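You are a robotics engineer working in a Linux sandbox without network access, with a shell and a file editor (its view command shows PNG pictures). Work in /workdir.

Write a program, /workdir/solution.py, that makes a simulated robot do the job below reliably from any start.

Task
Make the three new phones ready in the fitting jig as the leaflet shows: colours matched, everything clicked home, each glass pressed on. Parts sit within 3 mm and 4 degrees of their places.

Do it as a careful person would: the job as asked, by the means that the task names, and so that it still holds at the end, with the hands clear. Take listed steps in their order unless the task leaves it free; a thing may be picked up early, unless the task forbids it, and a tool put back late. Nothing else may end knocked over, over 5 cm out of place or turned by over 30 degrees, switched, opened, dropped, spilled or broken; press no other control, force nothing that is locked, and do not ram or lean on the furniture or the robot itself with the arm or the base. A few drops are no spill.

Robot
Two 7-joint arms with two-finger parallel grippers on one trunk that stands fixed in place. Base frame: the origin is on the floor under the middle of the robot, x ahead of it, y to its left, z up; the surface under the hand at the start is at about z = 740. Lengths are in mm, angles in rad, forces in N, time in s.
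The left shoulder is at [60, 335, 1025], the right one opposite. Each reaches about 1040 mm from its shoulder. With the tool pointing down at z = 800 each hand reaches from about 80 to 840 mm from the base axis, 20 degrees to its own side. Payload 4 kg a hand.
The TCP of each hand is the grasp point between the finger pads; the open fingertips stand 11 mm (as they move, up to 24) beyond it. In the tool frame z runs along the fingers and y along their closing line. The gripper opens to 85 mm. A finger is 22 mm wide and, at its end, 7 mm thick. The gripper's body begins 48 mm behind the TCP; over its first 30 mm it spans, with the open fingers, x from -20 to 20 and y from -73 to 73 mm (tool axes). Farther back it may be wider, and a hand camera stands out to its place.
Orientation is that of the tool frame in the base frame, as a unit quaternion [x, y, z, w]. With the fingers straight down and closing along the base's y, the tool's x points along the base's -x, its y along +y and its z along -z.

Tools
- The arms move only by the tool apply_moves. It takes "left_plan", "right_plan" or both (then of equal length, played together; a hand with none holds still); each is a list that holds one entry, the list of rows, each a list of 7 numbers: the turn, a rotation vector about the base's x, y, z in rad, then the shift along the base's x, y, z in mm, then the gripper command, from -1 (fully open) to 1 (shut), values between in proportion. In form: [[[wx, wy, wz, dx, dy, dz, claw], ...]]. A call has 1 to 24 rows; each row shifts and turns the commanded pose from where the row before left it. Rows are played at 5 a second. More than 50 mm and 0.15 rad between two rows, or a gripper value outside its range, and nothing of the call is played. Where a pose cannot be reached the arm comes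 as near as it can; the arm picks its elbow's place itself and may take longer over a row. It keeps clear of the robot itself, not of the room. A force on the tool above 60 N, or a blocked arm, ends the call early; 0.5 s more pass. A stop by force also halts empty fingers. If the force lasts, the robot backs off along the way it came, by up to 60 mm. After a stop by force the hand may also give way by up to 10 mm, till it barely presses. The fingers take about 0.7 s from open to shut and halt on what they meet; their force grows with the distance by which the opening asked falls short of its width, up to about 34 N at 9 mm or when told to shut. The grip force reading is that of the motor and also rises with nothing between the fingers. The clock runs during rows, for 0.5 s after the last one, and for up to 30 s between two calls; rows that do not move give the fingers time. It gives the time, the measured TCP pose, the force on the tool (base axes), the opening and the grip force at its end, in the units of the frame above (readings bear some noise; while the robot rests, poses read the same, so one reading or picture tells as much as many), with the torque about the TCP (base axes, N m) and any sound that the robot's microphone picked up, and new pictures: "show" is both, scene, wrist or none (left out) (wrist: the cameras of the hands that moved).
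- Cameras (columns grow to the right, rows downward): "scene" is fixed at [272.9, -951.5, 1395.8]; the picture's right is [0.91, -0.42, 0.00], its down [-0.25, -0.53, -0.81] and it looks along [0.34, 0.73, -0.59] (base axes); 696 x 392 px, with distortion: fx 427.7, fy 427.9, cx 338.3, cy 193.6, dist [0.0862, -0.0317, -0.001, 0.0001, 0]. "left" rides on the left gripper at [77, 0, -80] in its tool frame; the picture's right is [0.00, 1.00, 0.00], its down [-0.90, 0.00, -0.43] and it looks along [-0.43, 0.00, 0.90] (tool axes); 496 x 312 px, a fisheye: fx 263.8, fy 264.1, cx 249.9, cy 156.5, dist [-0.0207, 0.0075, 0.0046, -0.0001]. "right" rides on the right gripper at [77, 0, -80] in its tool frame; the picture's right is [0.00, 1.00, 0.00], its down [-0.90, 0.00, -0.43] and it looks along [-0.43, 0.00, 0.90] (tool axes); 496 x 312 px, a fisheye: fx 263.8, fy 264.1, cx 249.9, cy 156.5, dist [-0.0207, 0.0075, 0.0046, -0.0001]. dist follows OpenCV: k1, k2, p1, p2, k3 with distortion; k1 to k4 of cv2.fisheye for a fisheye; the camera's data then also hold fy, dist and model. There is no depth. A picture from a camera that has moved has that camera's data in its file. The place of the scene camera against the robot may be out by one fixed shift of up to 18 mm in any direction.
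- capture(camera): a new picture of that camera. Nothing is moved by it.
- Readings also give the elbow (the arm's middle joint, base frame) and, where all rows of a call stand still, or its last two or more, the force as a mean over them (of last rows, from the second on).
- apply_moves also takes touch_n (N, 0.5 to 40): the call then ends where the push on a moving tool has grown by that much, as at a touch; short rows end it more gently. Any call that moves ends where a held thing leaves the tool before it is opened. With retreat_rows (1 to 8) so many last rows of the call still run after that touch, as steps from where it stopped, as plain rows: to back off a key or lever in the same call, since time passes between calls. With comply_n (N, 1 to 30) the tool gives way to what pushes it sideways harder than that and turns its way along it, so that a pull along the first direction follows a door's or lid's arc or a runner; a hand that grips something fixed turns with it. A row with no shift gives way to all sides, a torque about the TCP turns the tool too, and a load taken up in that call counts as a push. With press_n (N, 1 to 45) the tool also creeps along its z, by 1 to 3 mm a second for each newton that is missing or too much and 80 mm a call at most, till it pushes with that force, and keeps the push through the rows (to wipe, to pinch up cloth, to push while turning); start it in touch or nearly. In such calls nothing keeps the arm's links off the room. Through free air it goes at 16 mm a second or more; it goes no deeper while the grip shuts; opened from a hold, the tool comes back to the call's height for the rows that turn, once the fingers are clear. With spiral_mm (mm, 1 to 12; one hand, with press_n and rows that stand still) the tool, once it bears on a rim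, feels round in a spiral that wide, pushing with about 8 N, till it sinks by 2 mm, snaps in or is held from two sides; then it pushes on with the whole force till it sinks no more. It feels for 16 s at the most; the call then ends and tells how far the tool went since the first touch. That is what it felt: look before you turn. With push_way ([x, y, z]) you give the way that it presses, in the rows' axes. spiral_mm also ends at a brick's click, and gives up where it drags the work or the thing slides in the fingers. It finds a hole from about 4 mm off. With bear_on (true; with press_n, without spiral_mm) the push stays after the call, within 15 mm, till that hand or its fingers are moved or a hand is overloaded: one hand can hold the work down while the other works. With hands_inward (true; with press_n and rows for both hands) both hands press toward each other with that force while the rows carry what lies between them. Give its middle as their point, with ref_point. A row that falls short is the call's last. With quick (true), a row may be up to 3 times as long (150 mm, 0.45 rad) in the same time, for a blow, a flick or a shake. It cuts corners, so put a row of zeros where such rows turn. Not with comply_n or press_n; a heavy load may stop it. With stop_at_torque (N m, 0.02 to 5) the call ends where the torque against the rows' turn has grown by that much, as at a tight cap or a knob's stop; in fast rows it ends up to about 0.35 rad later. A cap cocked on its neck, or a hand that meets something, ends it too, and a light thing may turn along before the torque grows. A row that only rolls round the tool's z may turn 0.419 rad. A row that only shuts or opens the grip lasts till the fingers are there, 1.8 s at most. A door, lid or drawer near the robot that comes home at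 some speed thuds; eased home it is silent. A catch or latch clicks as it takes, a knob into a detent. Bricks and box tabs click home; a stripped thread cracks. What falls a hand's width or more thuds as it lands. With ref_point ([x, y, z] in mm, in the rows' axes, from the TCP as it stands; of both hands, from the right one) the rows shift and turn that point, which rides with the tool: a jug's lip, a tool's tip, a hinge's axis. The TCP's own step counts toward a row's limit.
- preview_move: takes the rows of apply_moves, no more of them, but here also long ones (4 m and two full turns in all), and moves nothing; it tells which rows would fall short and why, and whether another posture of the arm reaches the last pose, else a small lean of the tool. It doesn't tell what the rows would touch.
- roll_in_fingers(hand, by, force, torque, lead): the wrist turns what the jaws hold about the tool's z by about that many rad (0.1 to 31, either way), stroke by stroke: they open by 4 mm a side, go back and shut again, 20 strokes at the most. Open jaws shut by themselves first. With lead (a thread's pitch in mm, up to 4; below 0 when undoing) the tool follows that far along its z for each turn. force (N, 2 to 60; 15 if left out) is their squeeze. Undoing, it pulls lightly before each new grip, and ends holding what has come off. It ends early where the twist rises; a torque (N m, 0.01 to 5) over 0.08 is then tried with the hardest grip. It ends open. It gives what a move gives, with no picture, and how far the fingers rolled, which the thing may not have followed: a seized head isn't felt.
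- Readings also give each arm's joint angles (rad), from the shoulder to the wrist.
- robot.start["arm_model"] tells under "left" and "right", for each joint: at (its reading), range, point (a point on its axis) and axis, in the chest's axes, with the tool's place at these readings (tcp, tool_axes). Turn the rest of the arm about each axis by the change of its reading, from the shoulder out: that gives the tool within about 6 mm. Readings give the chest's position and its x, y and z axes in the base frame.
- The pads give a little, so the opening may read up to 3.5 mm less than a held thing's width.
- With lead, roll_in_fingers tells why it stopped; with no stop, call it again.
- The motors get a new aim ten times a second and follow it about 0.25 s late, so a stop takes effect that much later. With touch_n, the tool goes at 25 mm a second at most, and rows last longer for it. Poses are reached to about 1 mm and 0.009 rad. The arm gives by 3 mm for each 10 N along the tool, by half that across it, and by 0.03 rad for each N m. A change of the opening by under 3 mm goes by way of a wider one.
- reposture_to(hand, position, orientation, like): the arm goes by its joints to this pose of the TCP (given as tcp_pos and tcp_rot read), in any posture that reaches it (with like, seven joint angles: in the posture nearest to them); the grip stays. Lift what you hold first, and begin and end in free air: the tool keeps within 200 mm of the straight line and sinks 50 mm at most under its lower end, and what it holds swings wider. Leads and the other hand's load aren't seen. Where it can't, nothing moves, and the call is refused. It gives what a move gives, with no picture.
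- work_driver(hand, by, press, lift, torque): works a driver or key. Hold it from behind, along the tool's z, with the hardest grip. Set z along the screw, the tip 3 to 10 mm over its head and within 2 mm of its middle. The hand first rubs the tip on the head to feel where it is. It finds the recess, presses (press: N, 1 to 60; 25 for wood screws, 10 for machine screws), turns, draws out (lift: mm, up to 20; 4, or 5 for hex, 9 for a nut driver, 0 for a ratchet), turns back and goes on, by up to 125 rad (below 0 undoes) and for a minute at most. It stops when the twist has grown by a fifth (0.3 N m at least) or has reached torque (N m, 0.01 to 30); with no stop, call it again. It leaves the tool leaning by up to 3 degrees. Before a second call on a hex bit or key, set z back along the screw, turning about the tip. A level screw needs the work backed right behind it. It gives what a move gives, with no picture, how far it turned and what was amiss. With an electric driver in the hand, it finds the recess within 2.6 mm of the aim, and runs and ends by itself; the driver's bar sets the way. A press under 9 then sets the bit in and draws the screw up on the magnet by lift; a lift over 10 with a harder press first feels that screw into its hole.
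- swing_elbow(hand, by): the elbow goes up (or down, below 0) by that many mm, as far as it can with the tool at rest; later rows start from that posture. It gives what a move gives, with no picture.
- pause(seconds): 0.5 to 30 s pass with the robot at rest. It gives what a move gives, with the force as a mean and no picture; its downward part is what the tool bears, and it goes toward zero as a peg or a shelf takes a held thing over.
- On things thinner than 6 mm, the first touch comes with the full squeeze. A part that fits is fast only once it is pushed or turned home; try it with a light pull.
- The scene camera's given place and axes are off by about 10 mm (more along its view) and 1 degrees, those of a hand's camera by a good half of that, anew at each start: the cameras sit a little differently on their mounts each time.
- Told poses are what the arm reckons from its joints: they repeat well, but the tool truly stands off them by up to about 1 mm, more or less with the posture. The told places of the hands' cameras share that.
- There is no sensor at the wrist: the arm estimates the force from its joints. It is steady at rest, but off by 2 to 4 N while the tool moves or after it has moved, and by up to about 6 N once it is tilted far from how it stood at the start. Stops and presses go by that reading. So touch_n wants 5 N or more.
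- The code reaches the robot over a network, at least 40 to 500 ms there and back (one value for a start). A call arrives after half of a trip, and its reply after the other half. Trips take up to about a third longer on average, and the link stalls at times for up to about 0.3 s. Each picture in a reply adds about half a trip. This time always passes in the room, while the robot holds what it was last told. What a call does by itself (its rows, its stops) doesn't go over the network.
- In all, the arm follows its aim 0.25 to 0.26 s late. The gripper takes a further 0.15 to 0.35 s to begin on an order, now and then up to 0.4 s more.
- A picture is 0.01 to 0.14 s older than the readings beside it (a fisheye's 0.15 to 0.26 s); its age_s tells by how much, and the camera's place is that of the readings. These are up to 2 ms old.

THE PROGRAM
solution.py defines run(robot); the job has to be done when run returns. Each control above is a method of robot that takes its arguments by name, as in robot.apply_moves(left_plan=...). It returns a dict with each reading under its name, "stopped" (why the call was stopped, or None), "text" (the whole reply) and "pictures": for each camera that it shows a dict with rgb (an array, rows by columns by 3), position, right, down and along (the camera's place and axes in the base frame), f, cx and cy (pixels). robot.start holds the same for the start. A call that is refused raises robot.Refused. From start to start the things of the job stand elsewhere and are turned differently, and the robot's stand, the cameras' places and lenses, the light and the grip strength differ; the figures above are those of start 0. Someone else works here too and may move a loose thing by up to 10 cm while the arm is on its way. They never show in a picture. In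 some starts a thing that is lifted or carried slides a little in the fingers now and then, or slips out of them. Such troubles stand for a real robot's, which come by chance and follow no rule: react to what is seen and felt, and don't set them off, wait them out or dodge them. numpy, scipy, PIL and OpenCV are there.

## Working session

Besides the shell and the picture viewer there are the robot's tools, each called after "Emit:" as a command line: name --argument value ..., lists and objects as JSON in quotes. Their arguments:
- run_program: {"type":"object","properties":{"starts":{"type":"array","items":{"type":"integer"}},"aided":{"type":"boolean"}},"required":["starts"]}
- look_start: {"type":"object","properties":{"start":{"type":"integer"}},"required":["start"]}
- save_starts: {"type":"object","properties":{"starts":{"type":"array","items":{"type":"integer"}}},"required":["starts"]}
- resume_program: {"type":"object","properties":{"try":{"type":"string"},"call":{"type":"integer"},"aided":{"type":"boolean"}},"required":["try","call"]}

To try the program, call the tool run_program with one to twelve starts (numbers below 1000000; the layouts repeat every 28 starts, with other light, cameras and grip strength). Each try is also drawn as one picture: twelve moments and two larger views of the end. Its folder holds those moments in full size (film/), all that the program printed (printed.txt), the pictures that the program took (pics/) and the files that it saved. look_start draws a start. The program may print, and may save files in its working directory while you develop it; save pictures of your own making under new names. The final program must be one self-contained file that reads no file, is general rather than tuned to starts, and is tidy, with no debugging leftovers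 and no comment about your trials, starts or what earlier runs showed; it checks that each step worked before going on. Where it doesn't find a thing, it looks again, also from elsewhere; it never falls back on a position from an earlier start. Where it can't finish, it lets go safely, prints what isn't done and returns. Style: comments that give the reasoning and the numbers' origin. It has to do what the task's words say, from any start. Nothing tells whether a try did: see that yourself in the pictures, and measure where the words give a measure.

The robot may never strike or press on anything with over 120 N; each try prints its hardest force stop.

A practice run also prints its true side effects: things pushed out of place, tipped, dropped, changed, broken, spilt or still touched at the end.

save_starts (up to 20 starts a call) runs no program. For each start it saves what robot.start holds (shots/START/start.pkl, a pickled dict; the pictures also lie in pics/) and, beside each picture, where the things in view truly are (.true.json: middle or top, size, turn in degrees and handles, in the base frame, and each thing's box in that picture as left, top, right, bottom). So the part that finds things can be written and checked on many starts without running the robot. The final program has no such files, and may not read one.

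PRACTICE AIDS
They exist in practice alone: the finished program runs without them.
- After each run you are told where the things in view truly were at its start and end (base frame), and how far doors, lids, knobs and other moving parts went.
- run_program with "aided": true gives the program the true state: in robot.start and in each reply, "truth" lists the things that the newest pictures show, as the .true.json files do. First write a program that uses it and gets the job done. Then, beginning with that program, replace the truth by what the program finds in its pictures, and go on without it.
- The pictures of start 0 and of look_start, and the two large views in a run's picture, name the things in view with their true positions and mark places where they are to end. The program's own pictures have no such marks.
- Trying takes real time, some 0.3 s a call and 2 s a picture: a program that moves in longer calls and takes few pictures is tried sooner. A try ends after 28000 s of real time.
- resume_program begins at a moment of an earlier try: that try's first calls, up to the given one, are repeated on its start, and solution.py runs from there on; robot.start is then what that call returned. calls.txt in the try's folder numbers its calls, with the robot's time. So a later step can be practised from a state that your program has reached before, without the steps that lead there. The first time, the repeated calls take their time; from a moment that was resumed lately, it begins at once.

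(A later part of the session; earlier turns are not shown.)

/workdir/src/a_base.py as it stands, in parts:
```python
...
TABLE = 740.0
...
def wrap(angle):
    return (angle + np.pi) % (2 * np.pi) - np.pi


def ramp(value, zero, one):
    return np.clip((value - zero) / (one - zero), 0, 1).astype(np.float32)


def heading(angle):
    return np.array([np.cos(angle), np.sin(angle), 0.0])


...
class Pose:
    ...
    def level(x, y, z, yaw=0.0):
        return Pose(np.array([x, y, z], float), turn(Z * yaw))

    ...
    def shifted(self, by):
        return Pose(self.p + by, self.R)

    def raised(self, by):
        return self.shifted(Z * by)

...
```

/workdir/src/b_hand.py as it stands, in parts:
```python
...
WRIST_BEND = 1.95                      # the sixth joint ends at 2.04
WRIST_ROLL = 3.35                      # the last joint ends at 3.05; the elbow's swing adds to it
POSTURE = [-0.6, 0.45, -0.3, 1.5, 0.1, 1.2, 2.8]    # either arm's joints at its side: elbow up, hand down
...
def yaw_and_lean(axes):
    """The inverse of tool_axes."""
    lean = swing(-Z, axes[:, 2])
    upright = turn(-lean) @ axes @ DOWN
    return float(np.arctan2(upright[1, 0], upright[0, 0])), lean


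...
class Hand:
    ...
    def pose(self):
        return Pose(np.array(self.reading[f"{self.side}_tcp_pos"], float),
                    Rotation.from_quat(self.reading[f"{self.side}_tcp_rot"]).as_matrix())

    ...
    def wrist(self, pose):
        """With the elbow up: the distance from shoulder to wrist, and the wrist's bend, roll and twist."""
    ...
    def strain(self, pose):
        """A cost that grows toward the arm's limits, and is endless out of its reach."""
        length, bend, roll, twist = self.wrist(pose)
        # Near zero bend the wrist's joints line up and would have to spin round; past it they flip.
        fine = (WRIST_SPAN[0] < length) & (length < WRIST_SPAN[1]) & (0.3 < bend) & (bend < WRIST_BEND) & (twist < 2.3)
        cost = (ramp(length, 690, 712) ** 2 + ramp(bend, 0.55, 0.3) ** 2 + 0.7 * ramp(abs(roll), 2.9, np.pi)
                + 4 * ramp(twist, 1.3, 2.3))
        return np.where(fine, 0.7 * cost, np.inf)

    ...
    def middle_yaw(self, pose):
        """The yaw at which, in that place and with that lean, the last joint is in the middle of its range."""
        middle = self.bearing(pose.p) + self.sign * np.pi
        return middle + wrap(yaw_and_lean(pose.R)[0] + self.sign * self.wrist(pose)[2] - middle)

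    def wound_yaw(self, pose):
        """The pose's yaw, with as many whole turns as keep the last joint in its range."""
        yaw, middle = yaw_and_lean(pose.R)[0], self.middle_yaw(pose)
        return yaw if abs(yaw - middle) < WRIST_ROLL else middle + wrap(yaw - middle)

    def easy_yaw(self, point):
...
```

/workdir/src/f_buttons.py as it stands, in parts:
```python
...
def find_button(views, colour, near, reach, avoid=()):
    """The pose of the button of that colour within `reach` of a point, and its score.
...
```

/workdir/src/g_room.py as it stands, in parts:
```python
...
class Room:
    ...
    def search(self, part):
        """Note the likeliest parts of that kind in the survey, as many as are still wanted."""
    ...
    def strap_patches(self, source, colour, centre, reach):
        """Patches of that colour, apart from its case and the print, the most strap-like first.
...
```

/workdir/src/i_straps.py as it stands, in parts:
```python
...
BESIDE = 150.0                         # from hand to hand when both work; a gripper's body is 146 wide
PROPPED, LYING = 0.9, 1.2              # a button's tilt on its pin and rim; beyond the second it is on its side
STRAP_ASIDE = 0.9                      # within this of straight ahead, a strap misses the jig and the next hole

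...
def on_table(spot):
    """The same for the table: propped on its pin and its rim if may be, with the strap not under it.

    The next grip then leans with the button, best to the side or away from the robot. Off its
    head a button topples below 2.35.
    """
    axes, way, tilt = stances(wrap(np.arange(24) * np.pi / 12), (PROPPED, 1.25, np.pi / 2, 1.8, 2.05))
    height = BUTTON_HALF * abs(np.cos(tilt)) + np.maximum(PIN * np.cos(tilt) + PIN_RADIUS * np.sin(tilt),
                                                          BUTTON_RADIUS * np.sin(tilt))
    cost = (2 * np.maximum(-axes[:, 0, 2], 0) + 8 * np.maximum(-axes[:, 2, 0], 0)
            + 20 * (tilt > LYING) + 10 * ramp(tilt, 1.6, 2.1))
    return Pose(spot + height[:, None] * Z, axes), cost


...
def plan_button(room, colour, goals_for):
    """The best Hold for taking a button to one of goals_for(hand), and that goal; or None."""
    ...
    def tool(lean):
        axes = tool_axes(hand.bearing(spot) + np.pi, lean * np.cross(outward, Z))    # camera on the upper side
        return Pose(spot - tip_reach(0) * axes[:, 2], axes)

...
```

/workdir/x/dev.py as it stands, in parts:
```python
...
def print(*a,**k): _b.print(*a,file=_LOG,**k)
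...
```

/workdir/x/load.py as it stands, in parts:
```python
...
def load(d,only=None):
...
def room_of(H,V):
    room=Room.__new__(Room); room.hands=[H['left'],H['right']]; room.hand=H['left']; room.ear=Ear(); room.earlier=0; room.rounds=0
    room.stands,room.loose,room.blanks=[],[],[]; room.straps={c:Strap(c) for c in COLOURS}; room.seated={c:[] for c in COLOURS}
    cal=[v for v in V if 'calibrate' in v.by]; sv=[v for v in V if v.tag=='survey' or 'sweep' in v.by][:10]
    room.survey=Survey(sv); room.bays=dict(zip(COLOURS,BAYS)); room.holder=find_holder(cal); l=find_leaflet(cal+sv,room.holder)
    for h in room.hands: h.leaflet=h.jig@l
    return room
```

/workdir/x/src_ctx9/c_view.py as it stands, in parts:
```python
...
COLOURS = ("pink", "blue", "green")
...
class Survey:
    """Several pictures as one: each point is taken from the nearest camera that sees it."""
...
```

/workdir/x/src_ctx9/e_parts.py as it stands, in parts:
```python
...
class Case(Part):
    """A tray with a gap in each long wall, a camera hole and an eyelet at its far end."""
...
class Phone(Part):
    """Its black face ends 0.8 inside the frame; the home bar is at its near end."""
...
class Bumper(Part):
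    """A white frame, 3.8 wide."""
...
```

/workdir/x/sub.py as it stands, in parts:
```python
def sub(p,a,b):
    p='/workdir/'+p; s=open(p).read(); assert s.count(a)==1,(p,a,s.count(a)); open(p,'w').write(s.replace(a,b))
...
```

```bash
cd /workdir && grep -v "stops so far" runs/029_start129/log.txt | head -70 | cut -c1-220; cat x/zoom.py; cat t33.py; cat x/pics.py
```

```text
   untangle left t 2.6 [-0.07, 0.36, -0.41, 1.47, 0.14, 1.34, 2.79] -> [-0.73, 0.44, -0.18, 1.46, 0.08, 1.25, 2.94] [ 449.9  600.7 1000.4]
   untangle right t 5.4 [-0.22, 0.55, -0.89, 1.37, 0.42, 1.42, 2.48] -> [-0.73, 0.44, -0.19, 1.45, 0.08, 1.26, 2.94] [ 449.3 -600.5 1000.2]
colour blue
   p24 button score 0.49 near [553. 139.] [554.7 139.8 752.1] y-151.4 t51.7| true-est [ 0.5  0.3 -1.3] yaw 166 tilt 52
-- tip
   plan right pick 33 put 10 goal [420.  -60.  747.5] y180.0 t90.0
   took w13.7
      >> r t 143.3 [422.5 -69.8 769.4] ['TOUCH']
   release [420.2 -59.4 749.6] y-179.4 t90.1 F [-0.6, -0.6, -0.4] w13.7->21.0 joints 0
   p28 button score 0.49 near [420.2 -59.4] [419.3 -58.3 747.9] y-15.0 t97.1| true-est [-0.   1.4 -1.3] yaw 94 tilt 90
-- stage 0.75
   plan right pick 7 put 46 goal [420.  -60.  751.1] y114.9 t43.0
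   took w13.7
   release [419.6 -59.5 751.5] y114.4 t42.9 F [-0.3, 2.1, 0.6] w13.7->28.0 joints 0
   p32 button score 0.48 near [419.6 -59.5] [417.8 -64.4 747.2] y-152.8 t91.8| true-est [ 0.5  0.7 -0.2] yaw 115 tilt 90
RESULT var 0.75 from t97 y-15 goal t43 y115 cordz 0.66 pick 7 put 46 grip [19.4  6.8 12.2] w13.7 -> est 92 true (90, [417.0, -61.0, 747.0])
-- stage 0.55
   plan right pick 9 put 50 goal [420.  -60.  752.3] y-175.4 t31.5
   took w14.0
   release [420.3 -59.2 752.3] y-175.6 t31.5 F [-0.1, 2.3, -0.2] w14.0->28.0 joints 0
   p36 button score 0.49 near [420.3 -59.2] [417.7 -60.1 746.7] y-108.4 t85.4| true-est [-0.8  1.3  0.5] yaw 164 tilt 90
RESULT var 0.55 from t92 y-153 goal t32 y-175 cordz 0.37 pick 9 put 50 grip [ 12.6 -14.6  14.8] w14.0 -> est 85 true (90, [414.0, -58.0, 747.0])
-- stage 0.9
   plan right pick 3 put 30 goal [420.  -60.  749.9] y160.3 t51.6
   took w14.0
   release [420.9 -59.9 749.3] y160.5 t51.9 F [-0.8, 2.0, -1.5] w14.0->28.0 joints 0
   p40 button score 0.48 near [420.9 -59.9] [418.7 -63.6 748. ] y-175.8 t94.6| true-est [ 0.3  1.6 -1.2] yaw 87 tilt 90
RESULT var 0.9 from t85 y-108 goal t52 y160 cordz 0.39 pick 3 put 30 grip [  9.4 -16.9  14.8] w14.0 -> est 95 true (90, [419.0, -59.0, 747.0])
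-- stage 0.75
   plan right pick 5 put 46 goal [420.  -60.  751.1] y143.8 t43.0
   took w14.0
   release [420.5 -59.7 751.9] y143.5 t43.0 F [-0.7, 1.9, 0.7] w14.0->28.0 joints 0
   p44 button score 0.46 near [420.5 -59.7] [418.5 -66.1 749.3] y-170.0 t94.9| true-est [ 0.6  1.1 -2.6] yaw 88 tilt 90
RESULT var 0.75 from t95 y-176 goal t43 y144 cordz 0.48 pick 5 put 46 grip [ 14.5 -14.7  12.2] w14.0 -> est 95 true (90, [419.0, -62.0, 747.0])
-- stage 0.55
   plan right pick 12 put 50 goal [420.  -60.  752.3] y124.1 t31.5
   took w14.0
   release [420.1 -59.9 753.6] y123.9 t31.4 F [0.4, 0.7, 2.6] w14.0->28.0 joints 0
   p48 button score 0.46 near [420.1 -59.9] [419.1 -67.4 747. ] y-167.4 t91.7| true-est [-0.6  1.5 -0.1] yaw 99 tilt 90
RESULT var 0.55 from t95 y-170 goal t32 y124 cordz 0.45 pick 12 put 50 grip [16.9 -9.3 14.8] w14.0 -> est 92 true (90, [418.0, -63.0, 747.0])
-- stage 0.9
   plan right pick 2 put 37 goal [420.  -60.  749.9] y-166.9 t51.6
   took w14.0
   release [419.2 -59.8 749.8] y-166.4 t51.5 F [-0.3, 1.2, 1.8] w14.0->28.0 joints 0
   p52 button score 0.47 near [419.2 -59.8] [414.6 -71.1 747. ] y-117.7 t84.4| true-est [-0.7  2.1  0.2] yaw 159 tilt 90
RESULT var 0.9 from t92 y-167 goal t52 y-167 cordz 0.55 pick 2 put 37 grip [ 13.6 -15.5  12.2] w14.0 -> est 84 true (90, [411.0, -68.0, 747.0])
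-- stage 0.75
   plan right pick 9 put 31 goal [420.  -60.  751.1] y128.3 t43.0
   took w14.0
   release [420.2 -59.8 750.6] y127.9 t43.3 F [-0.1, 0.8, -0.4] w14.0->28.0 joints 0
   p56 button score 0.48 near [420.2 -59.8] [414.2 -56.8 748.5] y-171.6 t96.6| true-est [ 0.4  0.8 -1.8] yaw 83 tilt 90
RESULT var 0.75 from t84 y-118 goal t43 y128 cordz 0.59 pick 9 put 31 grip [ 14.5 -10.1  17.2] w14.0 -> est 97 true (90, [415.0, -53.0, 747.0])
-- stage 0.55
   plan left pick 14 put 50 goal [420.  -60.  752.3] y-117.6 t31.5
   took w14.0
      >> l t 471.9 [411.  -65.2 775.8] ['TOUCH']
   release [419.8 -60.  754.7] y-117.9 t31.5 F [0.7, 0.4, 6.1] w14.0->28.0 joints 0
   p60 button score 0.46 near [419.8 -60. ] [424.9 -59.  747.7] y-42.9 t85.3| true-est [ 0.1  1.3 -0.5] yaw 230 tilt 90
RESULT var 0.55 from t97 y-172 goal t32 y-118 cordz 0.50 pick 14 put 50 grip [18.1 -7.4 12.8] w14.0 -> est 85 true (90, [423.0, -60.0, 747.0])
-- stage 0.9
   plan right pick 10 put 23 goal [420.  -60.  749.9] y170.5 t51.6
   took w14.0
   release [420.2 -60.  750.3] y170.4 t51.3 F [-0.4, 0.8, 2.4] w14.0->28.0 joints 0
   p64 button score 0.49 near [420.2 -60. ] [418.2 -65.3 748.8] y120.8 t70.0| true-est [ 3.6  5.4 -0.7] yaw 91 tilt 90
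RESULT var 0.9 from t85 y-43 goal t52 y171 cordz 0.20 pick 10 put 23 grip [  5.7 -16.7  17.2] w14.0 -> est 70 true (90, [419.0, -60.0, 747.0])
-- stage 0.75
   plan right pick 10 put 16 goal [420.  -60.  751.1] y96.7 t43.0
      >> r t 547.6 [433.7 -65.  768.5] ['stopped in row 1 (right hand): the held thing left the tool; the commanded pose is now the measured one']
Setback: the fingers missed the blue strap's button.
   p68 button score 0.41 near [418.2 -65.3] [372.1 -54.  746.8] y-169.7 t93.0| true-est [0.3 1.  0. ] yaw 98 tilt 90
# x/zoom.py DIR "(x,y,z)" half n n n : crops round a point
import sys; exec(open('/workdir/x/load.py').read())
H,V=load(sys.argv[1]); p=eval(sys.argv[2]); half=int(sys.argv[3])
for v in V:
    if v.hand.white is None: v.hand.white=np.array([140,140,140.])
tile([crop(V[n],p,half,190/half,text=f'p{n}') for n in map(int,sys.argv[4:])],4)
exec(open('x/load.py').read())
import re
d='runs/028_start130'; H,V=load(d); log=open(d+'/log.txt').read(); ims=[]
for n,col in [(49,'pink'),(60,'pink'),(79,'pink'),(103,'green'),(115,'green'),(28,'blue')]:
    near=np.array([*map(float,re.search(r'p%d button score \S+ near \[([^\]]*)\]'%n,log)[1].split()),750])
    W=V[n:n+3]; P,s=find_button(W,col,near,75)
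    for v in W[:2]: ims.append(crop(v,P.p,62,2.4,[(P.place([[x,0,-3] for x in (7,9,11,13)]),(0,0,255)),(P.place([[0,0,z] for z in (-7,-10,-13)]),(0,255,255))],text=f'{n}'))
tile(ims,4)
# x/pics.py DIR n n n ... : whole pictures, turned upright
import sys; exec(open('/workdir/x/load.py').read())
H,V=load(sys.argv[1]); ims=[]
for n in map(int,sys.argv[2:]):
    im=bgr(V[n])[::-1,::-1].copy(); cv2.putText(im,f'p{n} t{V[n].time:.0f} {V[n].hand.side[0]} {V[n].tool.p.round()}',(3,14),0,0.45,(0,255,255),1); ims.append(im)
tile(ims,3)
```

```bash
cd /workdir && python3 x/zoom.py runs/029_start129 "(420,-62,747)" 110 32 36 40 44 48 52 56 64 && cp v/m.png v/m129.png && python3 x/zoom.py runs/029_start61 "(445,-105,747)" 110 48 52 54 56 60 68 72 76 && cp v/m.png v/m61.png
```

```text
(no output)
```

View /workdir/v/m129.png

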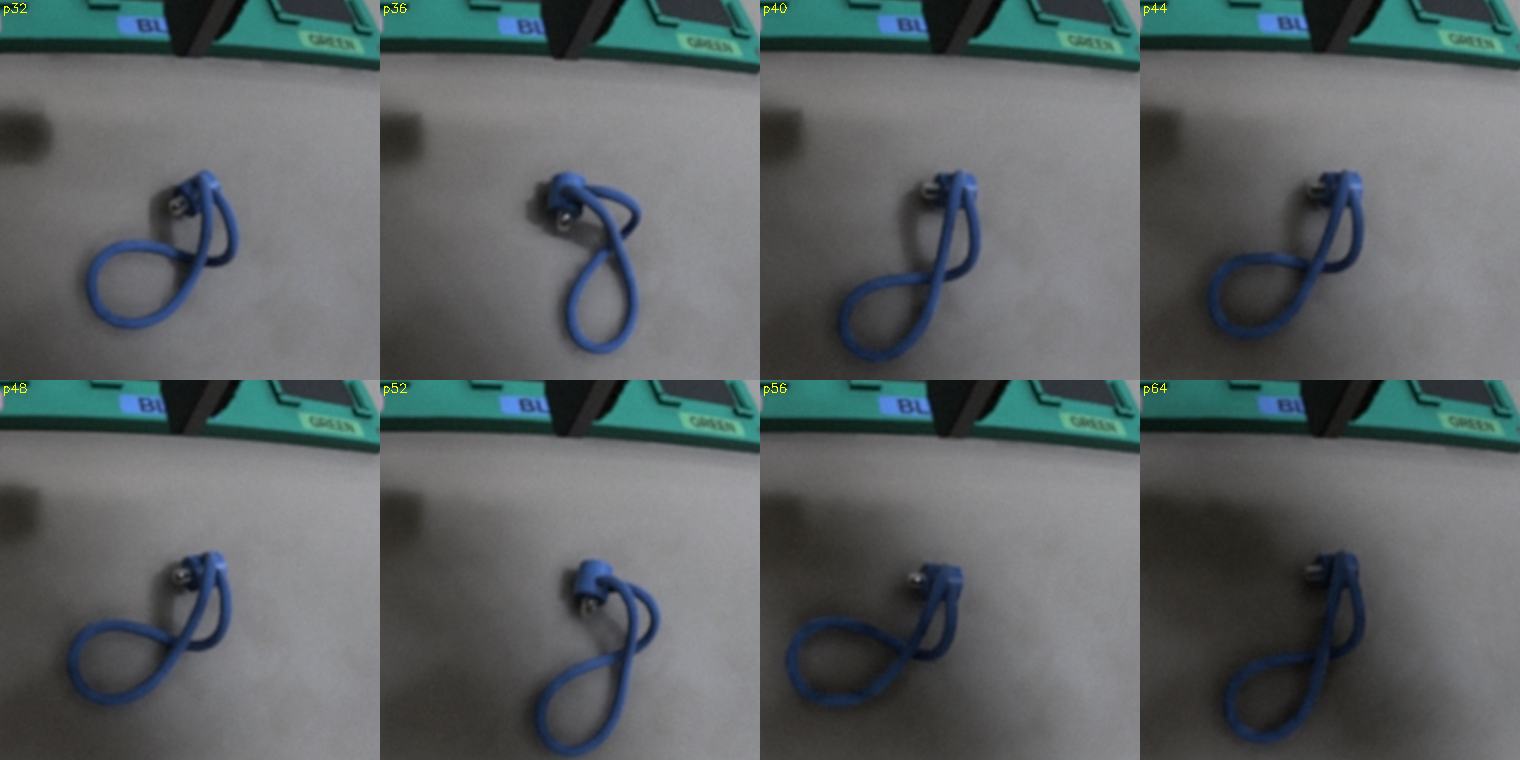

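View /workdir/v/m61.png

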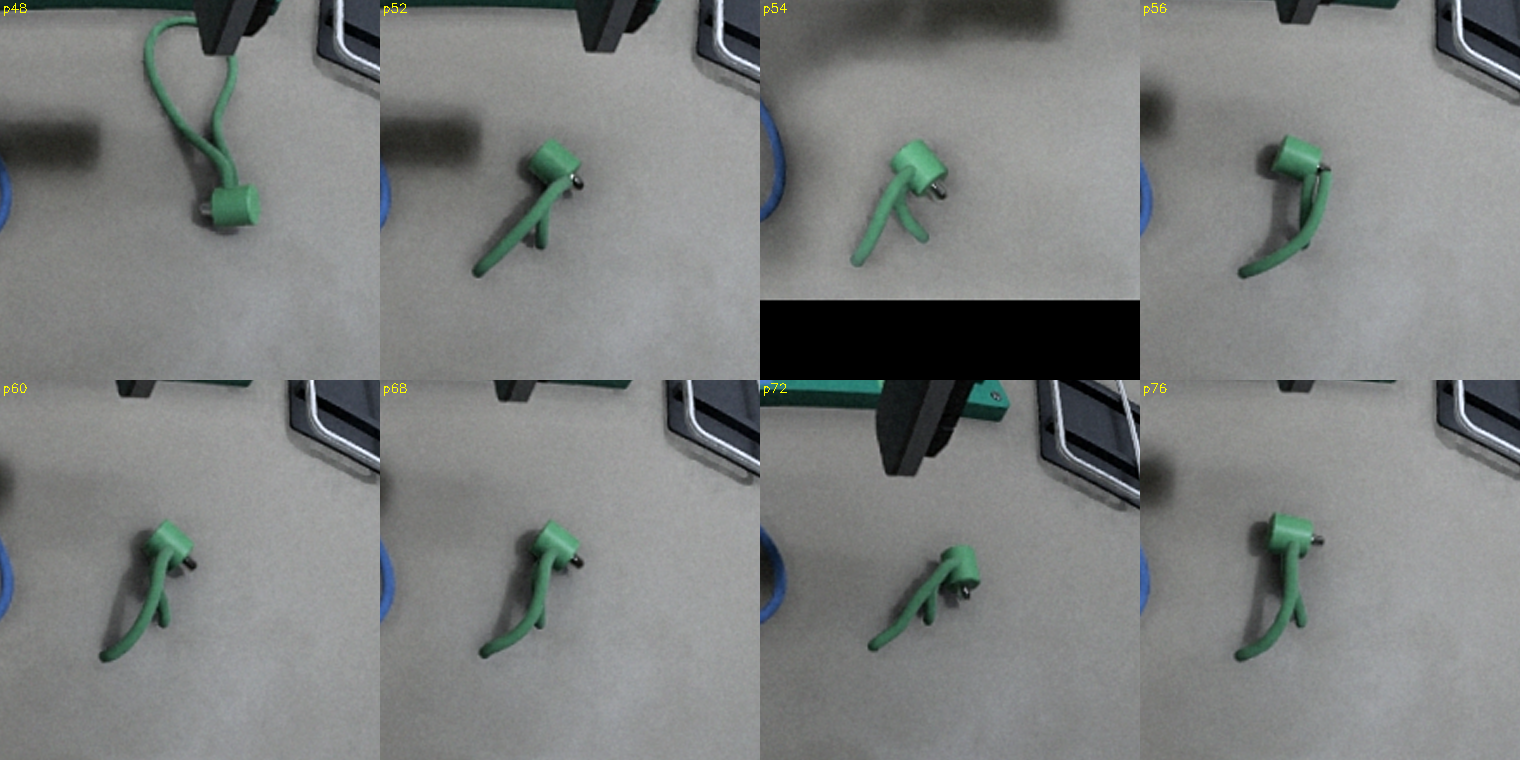

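```bash
cd /workdir && awk '{ if ($0 ~ /(41[0-9]|42[0-9]|43[0-9]|44[0-9]|45[0-9])\.[0-9] s/) print }' runs/029_start61/calls.txt | cut -c1-260 | head -40; head -3 runs/029_start61/calls.txt | cut -c1-300
```

```text
184 412.1 s apply_moves
185 412.3 s capture
186 413.8 s apply_moves
187 414.0 s capture
188 415.4 s apply_moves
189 415.5 s capture
190 419.0 s apply_moves
191 423.9 s apply_moves
192 424.1 s capture
193 425.4 s apply_moves
194 427.6 s apply_moves
195 428.9 s apply_moves
196 430.0 s apply_moves
197 435.5 s apply_moves
198 436.5 s apply_moves
199 438.2 s apply_moves
200 442.1 s apply_moves
201 443.3 s apply_moves
202 444.8 s apply_moves
203 446.7 s apply_moves
204 448.8 s apply_moves
205 448.9 s capture
206 450.5 s apply_moves
207 450.7 s capture
208 452.1 s apply_moves
209 452.2 s capture
210 457.6 s apply_moves
1 16.2 s reposture_to
2 19.9 s reposture_to
3 23.4 s apply_moves
```

```bash
cd /workdir && grep -l "" runs/*/log.txt | wc -l; grep -h "TOUCH" -B1 -A1 runs/029_*/log.txt | grep -v "stops so far" | grep -A2 "took w" | grep -A1 TOUCH | cut -c1-150 | head -60; cat runs/029_start61/printed.txt | tail -5 | cut -c1-400
```

```text
57
      >> r t 184.0 [ 449.4 -207.4  769.6] ['TOUCH']
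   release [ 440.4 -199.1  749. ] y-135.4 t90.1 F [0.4, -0.9, 0.7] w14.0->28.0 joints 0
--
      >> r t 230.8 [ 440.8 -208.4  776.4] ['TOUCH']
   release [ 440.1 -199.6  753.7] y0.1 t31.2 F [1.6, -2.6, -0.1] w13.6->28.0 joints 0
--
      >> r t 264.8 [ 440.5 -200.8  774.3] ['TOUCH']
   release [ 440.6 -199.6  749.7] y-11.2 t42.9 F [0.2, -1.8, 0.9] w14.0->28.0 joints 0
--
      >> r t 308.2 [ 442.9 -212.5  768.7] ['TOUCH']
   release [ 440.9 -200.3  748.2] y-179.9 t90.0 F [-0.8, -0.8, 0.8] w13.6->28.0 joints 0
--
      >> r t 563.4 [ 742.1 -202.2  786.7] ['TOUCH']
   hole at [0.3 2.1 0.2]
--
      >> r t 330.3 [ 421.4 -120.3  773.8] ['TOUCH']
   release [ 420.7 -120.   749.5] y-170.5 t51.8 F [-2.7, -1.6, -1.3] w13.6->28.0 joints 0
--
      >> r t 465.1 [ 431.3 -117.4  772. ] ['TOUCH']
   release [ 420.8 -119.8  752.3] y90.2 t90.3 F [-1.2, -2.3, 0.5] w13.6->21.0 joints 0
--
      >> r t 555.3 [ 420.6 -119.2  776.7] ['TOUCH']
   release [ 419.8 -120.4  752.1] y-0.1 t42.9 F [-2.5, -1.9, 0.5] w13.6->28.0 joints 0
--
      >> r t 162.5 [428.7  48.1 768.3] ['TOUCH']
   release [419.5  59.8 749. ] y-136.1 t89.7 F [-0.9, -4.2, 1.1] w14.0->28.0 joints 0
--
      >> l t 252.1 [419.1  71.5 779.5] ['TOUCH']
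   release [420.4  79.9 758.4] y-175.5 t90.0 F [-1.8, -4.1, 3.5] w14.0->28.0 joints 0
--
      >> l t 294.0 [421.6  80.3 774.6] ['TOUCH']
   release [420.4  79.9 750.3] y148.3 t51.6 F [-1.4, 0.6, 2.4] w13.7->28.0 joints 0
--
      >> l t 384.1 [425.4  91.1 774. ] ['TOUCH']
   release [420.6  80.1 755. ] y-167.2 t31.8 F [-2.1, 2.4, 1.7] w14.0->28.0 joints 0
--
      >> l t 424.8 [415.8  75.8 775. ] ['TOUCH']
   release [420.6  79.4 751.4] y51.8 t42.9 F [-2.5, -3.5, 0.9] w13.7->28.0 joints 0
--
      >> l t 471.5 [421.8  93.  767.8] ['TOUCH']
   release [420.4  80.2 748.2] y-179.6 t89.8 F [-1.3, -0.5, 2.8] w13.7->28.0 joints 0
--
      >> l t 511.9 [419.9  79.3 781.7] ['TOUCH']
   release [420.1  79.8 757.4] y-113.2 t51.3 F [-0.1, -4.6, 0.0] w14.0->28.0 joints 0
--
      >> r t 563.7 [694.5  61.2 781.6] ['TOUCH']
   hole at [-0.   0.3  1.1]
--
      >> r t 359.0 [416.6 -54.5 776.6] ['TOUCH']
   release [420.1 -59.5 752.7] y45.1 t31.6 F [-3.0, -0.7, -0.4] w13.7->28.0 joints 0
--
      >> l t 577.0 [695.9  -9.3 786.1] ['TOUCH']
      >> l t 582.6 [695.4  -7.  788.4] ['TOUCH']
--
--
      >> r t 143.3 [422.5 -69.8 769.4] ['TOUCH']
   release [420.2 -59.4 749.6] y-179.4 t90.1 F [-0.6, -0.6, -0.4] w13.7->21.0 joints 0
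--
      >> l t 471.9 [411.  -65.2 775.8] ['TOUCH']
   release [419.8 -60.  754.7] y-117.9 t31.5 F [0.7, 0.4, 6.1] w14.0->28.0 joints 0
```

```bash
cd /workdir && grep -v "stops so far" runs/029_start129/log.txt | tail -26 | cut -c1-200; python3 x/zoom.py runs/029_start129 "(420,-60,747)" 110 24 79 80 81 83 84 85 88
```

```text
   plan right pick 10 put 50 goal [420.  -60.  752.3] y-175.4 t31.5
   took w14.0
   release [419.9 -59.5 753.1] y-175.8 t31.4 F [0.3, 0.9, 4.2] w13.7->28.0 joints 0
   p75 button score 0.45 near [419.9 -59.5] [420.1 -64.6 746.8] y-145.7 t87.2| true-est [-0.8  1.7  0.3] yaw 145 tilt 90
RESULT var 0.55 from t92 y-168 goal t32 y-175 cordz 0.37 pick 10 put 50 grip [ 12.4 -14.8  14.8] w14.0 -> est 87 true (90, [417.0, -61.0, 747.0])
-- stage 0.9
   plan right pick 5 put 30 goal [420.  -60.  749.9] y113.3 t51.6
   took w14.0
   release [419.9 -59.6 750.6] y113.5 t51.9 F [-1.5, 0.9, 2.9] w14.0->28.0 joints 0
   p79 button score 0.50 near [419.9 -59.6] [415.4 -58.3 747.9] y174.4 t88.5| true-est [ 0.1  1.3 -0.8] yaw 79 tilt 90
RESULT var 0.9 from t87 y-146 goal t52 y113 cordz 0.76 pick 5 put 30 grip [19.  -3.2 14.8] w14.0 -> est 88 true (90, [416.0, -54.0, 747.0])
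-- stage 0.75
   plan right pick 6 put 44 goal [420.  -60.  751.1] y-53.8 t43.0
   took w14.0
   release [420.1 -60.4 751.9] y-54.1 t43.2 F [0.0, 1.6, 4.5] w14.0->28.0 joints 0
   p83 button score 0.53 near [420.1 -60.4] [420.5 -58.  747.8] y122.6 t52.5| true-est [-0.2  1.3  1. ] yaw 161 tilt 52
RESULT var 0.75 from t88 y174 goal t43 y-54 cordz -0.48 pick 6 put 44 grip [-18.1  -6.7  14.8] w14.0 -> est 52 true (52, [418.0, -57.0, 747.0])
== park blue t=679.4 pic 86
   p86 button score 0.55 near [420.5 -58. ] [420.3 -57.7 749. ] y121.6 t54.3| true-est [ 0.1  1.  -0.2] yaw 161 tilt 52
   plan left pick 17 put 37 goal [694.6 -64.4 757. ] y30.0 t0.0
   took w13.7
      >> l t 720.0 [695.2 -59.1 782.3] ['TOUCH']
   hole at [-0.2 -0.4  0.2]
   release [694.5 -64.9 757.2] y30.1 t0.2 F [1.4, 0.9, 1.5] w13.7->56.0 joints 0
CAPPED
END t 722.5 pics 90 wall 1531 cpu 85
```

View /workdir/v/m.png

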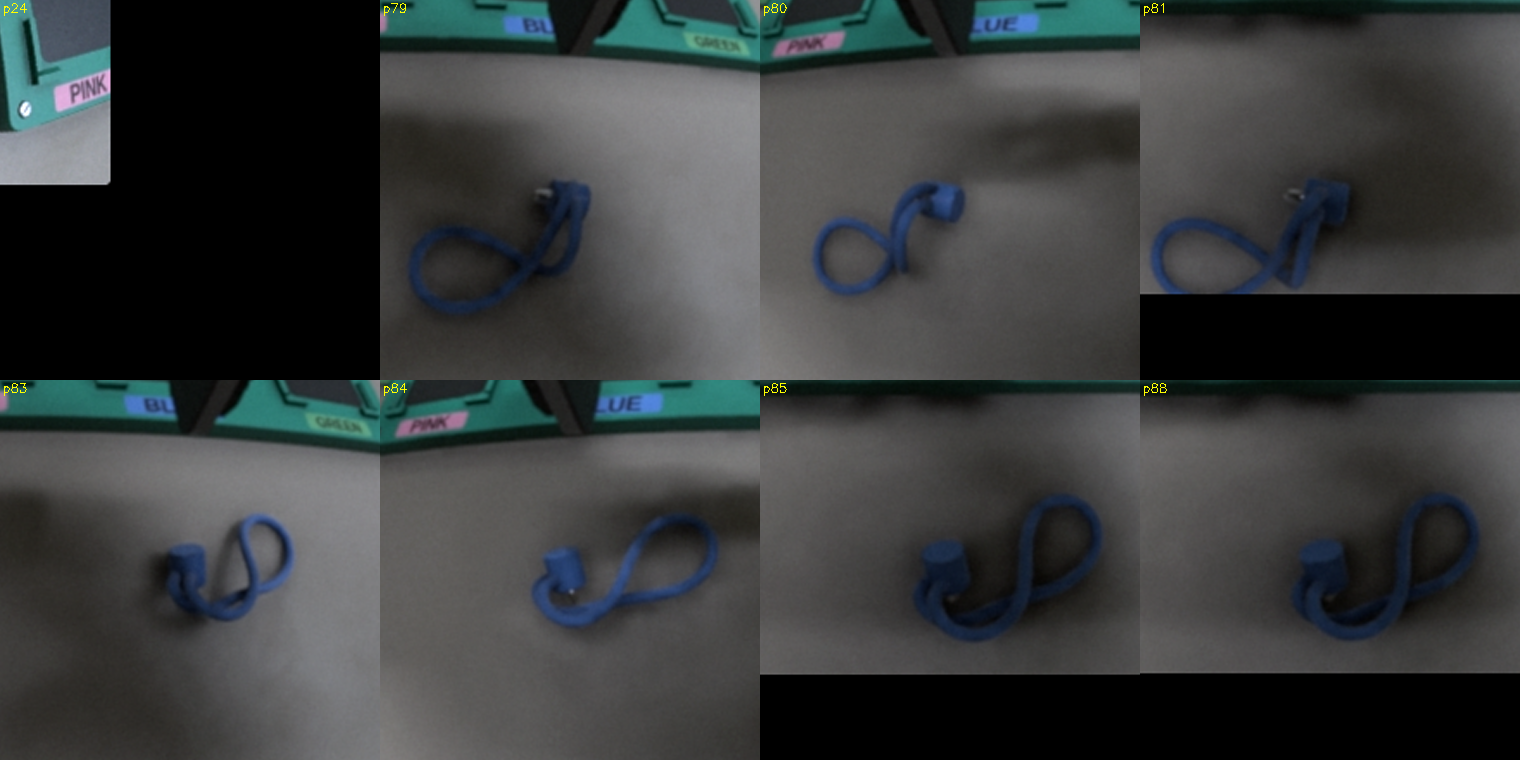

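```bash
cd /workdir && grep -v "stops so far" runs/029_start100/log.txt | tail -38 | head -10 | cut -c1-250; cat t32.py | head -40; cat x/load.py | head -60
```

```text
   plan left pick 27 put 8 goal [ 440.  -200.   747.5] y-45.0 t90.0
   took w13.6
   release [ 440.4 -200.2  747. ] y-44.8 t90.0 F [1.3, -1.0, 0.3] w13.6->28.0 joints 0
   p52 button score 0.44 near [ 440.4 -200.2] [ 438.2 -201.9  746.9] y-48.8 t87.0| true-est [2.  0.9 0.3] yaw 223 tilt 90
-- stage 0.55
   plan right pick 5 put 50 goal [ 440.  -200.   752.3] y-147.9 t31.5
   took w13.6
   untangle right t 433.8 [0.22, 1.15, -1.37, 2.16, 1.31, 2.05, 3.06] -> [-0.78, 0.45, -0.26, 1.45, 0.12, 1.26, 2.9] [ 449.7 -600.2 1000.2]
      >> r t 440.0 [ 399.4 -235.3  895.1] ['right hand out of reach, approached as far as the arm can: row 1 (row 1: joint 6, 7 at its end (1 is at the shoulder); short by 3.0 mm and 0.017 rad)']
Setback: the right hand fell short of its goal.
exec(open('x/load.py').read())
import re
lean=lambda p:np.degrees(angle_between(p.R[:,2],-Z))
def show(plan,strap):
    if not plan: return 'none'
    h,g=plan; tip=h.grip.place(tip_reach(14)*Z)
    w=h.hand.wrist(g@h.grip); w0=h.hand.wrist(h.tool)
    return '%s op%d pick %.0f tipz %.1f put %.0f gt %.0f gy %.0f top(%.1f %.1f) cordz %.1f cord %.0f tw %.1f/%.1f'%(h.hand.side[0],h.opening,lean(h.tool),tip[2],lean(g@h.grip),np.degrees(g.tilt),np.degrees(g.yaw),*g.R[:2,2],g.R[2,0],(cord_in_way(strap,h.tool[None],h.opening)[0]/0.3)**.5,w0[3],w[3])
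for d,cases in (('runs/028_start130',[(24,'blue'),(28,'blue'),(49,'pink'),(53,'pink'),(60,'pink'),(72,'pink'),(79,'pink'),(99,'green'),(103,'green'),(111,'green'),(115,'green'),(135,'green')]),('runs/028_start112',[(31,'blue')])):
    H,V=load(d); room=room_of(H,V[:24]); log=open(d+'/log.txt').read()
    for part in [Case(k) for k in COLOURS]+[Bumper(),Phone()]: room.search(part)
    for n,col in cases:
        near=np.array([*map(float,re.search(r'p%d button score \S+ near \[([^\]]*)\]'%n,log)[1].split()),750])
        W=V[n:n+3]; room.hand=W[0].hand
        for k in COLOURS: room.straps[k]=Strap(k)
        strap=room.straps[col]; P,s=find_button(W,col,near,75); strap.pose=P
        patches=room.strap_patches(Survey(W),col,P.p,(100,100)); strap.cord=np.concatenate([P.p[None],*(p for _,p in patches[:2])])
        t0=time.time(); spot=spare_spot(room,strap); plan=plan_button(room,col,lambda h:on_table(spot) if P.tilt>LYING else in_holder(room,h,col))
        print(n,col,P.p,'t%.0f'%np.degrees(P.tilt),show(plan,strap),'%.1fs'%(time.time()-t0))
        if plan and P.tilt>LYING:
            strap.pose=g=plan[1]; strap.cord=g.p+np.arange(0,80,3)[:,None]*heading(g.yaw); room.hand=plan[0].hand
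            t0=time.time(); print('        then',g.p,show(plan_button(room,col,lambda h:in_holder(room,h,col)),strap),'%.1fs'%(time.time()-t0),flush=True)
import glob,pickle,os,sys,time
exec(''.join(open(f).read() for f in sorted(glob.glob('/workdir/src/[a-z]_*.py'))))
np.set_printoptions(precision=1,suppress=True,linewidth=170)
class _R: pass
def load(d,only=None):
    D=[pickle.load(open(f,'rb')) for f in sorted(glob.glob(d+'/p[0-9]*.pkl'))]
    H={};V=[]
    for n,x in enumerate(D):
        s=x['side']
        if s not in H:
            r=_R(); r.start=x['reading']; h=H[s]=Hand(r,s,Ear())
            last=[y for y in D if y['side']==s][-1]
            h.mount,h.white=last['mount'],last['white']; h.jig=last['jig'] and Pose(*last['jig'])
            if h.jig: h.leaflet=Pose.level(h.jig.p[0]+195,h.jig.p[1],TABLE)
        H[s].reading=x['reading']; v=View(x['pic'],H[s]); v.tag=x['tag']; v.truth=x['truth'] or []; v.by=x['by']; v.n=n; v.time=x['reading']['time']; V.append(v)
    return H,V
RUNS=sorted(glob.glob('/workdir/runs/01[23]_start*'))
def bgr(v,gain=1.0): return np.clip(v.picture['rgb'][:,:,::-1]*(gain*140/v.hand.white[::-1]),0,255).astype(np.uint8).copy()
def tile(ims,cols,out='/workdir/v/m.png'):
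    h=max(i.shape[0] for i in ims); w=max(i.shape[1] for i in ims); rows=(len(ims)+cols-1)//cols
    M=np.zeros((rows*h,cols*w,3),np.uint8)
    for k,i in enumerate(ims):
        if i.ndim==2: i=cv2.cvtColor(i.astype(np.uint8),cv2.COLOR_GRAY2BGR)
        M[k//cols*h:k//cols*h+i.shape[0],k%cols*w:k%cols*w+i.shape[1]]=i
    cv2.imwrite(out,M)
def crop(v,p,half=40,scale=3,pts=(),gain=1.0,text=None):
    c=v.project(np.array(p,float)); im=bgr(v,gain)
    M=np.array([[-scale,0,scale*(half+c[0])],[0,-scale,scale*(half+c[1])]],float)
    n=int(2*half*scale); o=cv2.warpAffine(im,M,(n,n),flags=cv2.INTER_CUBIC)
    for P,col in pts:
        uv=P if P.shape[-1]==2 else v.project(P)
        for u in uv@M[:,:2].T+M[:,2]: cv2.circle(o,(int(u[0]*8),int(u[1]*8)),6,col,-1,cv2.LINE_AA,3)
    if text: cv2.putText(o,text,(2,12),0,0.42,(0,255,255),1)
    return o
def mosaic(V,step=1.5,z=745):
    G=level_grid([590,-60,z],310,640,step); best=np.full(G.shape[:2],1e9); out=np.zeros(G.shape,np.uint8)
    for v in V:
        uv=v.project(G); d=np.linalg.norm(G-v.camera.p,axis=-1); d[sample(v.clear,uv)<0.99]=1e9
        m=d<best; out[m]=sample(bgr(v),uv)[m]; best=np.minimum(best,d)
    return out[::-1,::-1].copy()
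def room_of(H,V):
    room=Room.__new__(Room); room.hands=[H['left'],H['right']]; room.hand=H['left']; room.ear=Ear(); room.earlier=0; room.rounds=0
    room.stands,room.loose,room.blanks=[],[],[]; room.straps={c:Strap(c) for c in COLOURS}; room.seated={c:[] for c in COLOURS}
    cal=[v for v in V if 'calibrate' in v.by]; sv=[v for v in V if v.tag=='survey' or 'sweep' in v.by][:10]
    room.survey=Survey(sv); room.bays=dict(zip(COLOURS,BAYS)); room.holder=find_holder(cal); l=find_leaflet(cal+sv,room.holder)
    for h in room.hands: h.leaflet=h.jig@l
    return room
```

```bash
cd /workdir && cat > t34.py <<'EOF'
exec(open('x/load.py').read())
np.set_printoptions(precision=2)
H,V=load('runs/029_start100'); room=room_of(H,V[:24])
for part in [Case(k) for k in COLOURS]+[Bumper(),Phone()]: room.search(part)
W=V[52:55]; room.hand=W[0].hand; strap=room.straps['green']; P,s=find_button(W,'green',np.array([440,-200,750.]),75); strap.pose=P
patches=room.strap_patches(Survey(W),'green',P.p,(100,100)); strap.cord=np.concatenate([P.p[None],*(p for _,p in patches[:2])])
PROPPED=0.55
hold,goal=plan_button(room,'green',lambda h:on_table(np.array([440,-200,TABLE])))
h=hold.hand; tool=goal@hold.grip; print(h.side,goal.p,np.degrees(goal.yaw),tool.p,tool.R[:,2],yaw_and_lean(tool.R))
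print('pick',np.array(h.wrist(hold.tool)),'goal',np.array(h.wrist(tool)))
b=tool.shifted(45*heading(goal.yaw)+30*Z); print(np.array(h.wrist(b)),np.array(h.wrist(b.raised(890-b.p[2]))), b.p)
EOF
python3 t34.py
```

```text
right [ 440.   -200.    752.28] -147.8674777662055 [ 434.69 -193.04  774.99] [ 0.5  -0.59 -0.64] (2.319454310126738, array([-0.67, -0.57,  0.  ]))
pick [439.91   0.62   0.31   0.05] goal [394.44   0.94  -2.88   1.17]
[350.88   0.93  -2.94   1.15] [355.55   1.05  -2.67   1.  ] [ 396.58 -216.97  804.99]
```

```bash
cd /workdir && cp -r src x/src_ctx10 && python3 - <<'EOF'
import sys; sys.path.insert(0,'/workdir/x')
from sub import *
# wrist roll with a leaning tool
sub('src/b_hand.py','''        cost = (ramp(length, 690, 712) ** 2 + ramp(bend, 0.55, 0.3) ** 2 + 0.7 * ramp(abs(roll), 2.9, np.pi)
                + 4 * ramp(twist, 1.3, 2.3))
''','''        # A leaning tool's roll changes by up to 0.3 as it is raised, so it keeps further from the joint's end.
        leaning = ramp(pose.R[..., 2, 2], -0.92, -0.7)
        cost = (ramp(length, 690, 712) ** 2 + ramp(bend, 0.55, 0.3) ** 2 + 4 * ramp(twist, 1.3, 2.3)
                + 0.7 * ramp(abs(roll), 2.9, np.pi) + 4 * leaning * ramp(abs(roll), 2.6, 3.0))
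''')
sub('src/b_hand.py','''        yaw, middle = yaw_and_lean(pose.R)[0], self.middle_yaw(pose)
        return yaw if abs(yaw - middle) < WRIST_ROLL else middle + wrap(yaw - middle)
''','''        (yaw, lean), middle = yaw_and_lean(pose.R), self.middle_yaw(pose)
        return yaw if abs(yaw - middle) < WRIST_ROLL and np.linalg.norm(lean) < 0.45 else middle + wrap(yaw - middle)
''')
sub('src/b_hand.py',"WRIST_ROLL = 3.35                      # the last joint ends at 3.05; the elbow's swing adds to it","WRIST_ROLL = 3.35                      # the last joint ends at 3.05; tool upright, the elbow's swing adds to it")
# staging
sub('src/i_straps.py',"PROPPED, LYING = 0.9, 1.2              # a button's tilt on its pin and rim; beyond the second it is on its side\n",
"PROPPED = 0.75                         # let go at this tilt, a button settles on its pin and its rim, at 0.9\nLYING = 1.2                            # beyond this tilt it is on its side\n")
sub('src/i_straps.py','''propped on its pin and its rim if may be, with the strap not under it.
''','''propped on its pin and its rim if may be, with the strap leaving it level.
''')
sub('src/i_straps.py','''    cost = (2 * np.maximum(-axes[:, 0, 2], 0) + 8 * np.maximum(-axes[:, 2, 0], 0)
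            + 20 * (tilt > LYING) + 10 * ramp(tilt, 1.6, 2.1))
''','''    cost = 2 * abs(axes[:, 2, 0]) + 8 * np.maximum(-axes[:, 0, 2], 0) + 20 * (tilt > LYING) + 10 * ramp(tilt, 1.6, 2.1)
''')
EOF
grep -n "axes\[:, 0, 2\]" -B3 -A3 src/i_straps.py; git -C /workdir status 2>/dev/null | head -2; diff x/src_ctx10/i_straps.py src/i_straps.py
```

```text
82-    axes, way, tilt = stances(wrap(np.arange(24) * np.pi / 12), (PROPPED, 1.25, np.pi / 2, 1.8, 2.05))
83-    height = BUTTON_HALF * abs(np.cos(tilt)) + np.maximum(PIN * np.cos(tilt) + PIN_RADIUS * np.sin(tilt),
84-                                                          BUTTON_RADIUS * np.sin(tilt))
85:    cost = 2 * abs(axes[:, 2, 0]) + 8 * np.maximum(-axes[:, 0, 2], 0) + 20 * (tilt > LYING) + 10 * ramp(tilt, 1.6, 2.1)
86-    return Pose(spot + height[:, None] * Z, axes), cost
87-
88-
16c16,17
< PROPPED, LYING = 0.9, 1.2              # a button's tilt on its pin and rim; beyond the second it is on its side
---
> PROPPED = 0.75                         # let go at this tilt, a button settles on its pin and its rim, at 0.9
> LYING = 1.2                            # beyond this tilt it is on its side
76c77
<     """The same for the table: propped on its pin and its rim if may be, with the strap not under it.
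---
>     """The same for the table: propped on its pin and its rim if may be, with the strap leaving it level.
84,85c85
<     cost = (2 * np.maximum(-axes[:, 0, 2], 0) + 8 * np.maximum(-axes[:, 2, 0], 0)
<             + 20 * (tilt > LYING) + 10 * ramp(tilt, 1.6, 2.1))
---
>     cost = 2 * abs(axes[:, 2, 0]) + 8 * np.maximum(-axes[:, 0, 2], 0) + 20 * (tilt > LYING) + 10 * ramp(tilt, 1.6, 2.1)
```

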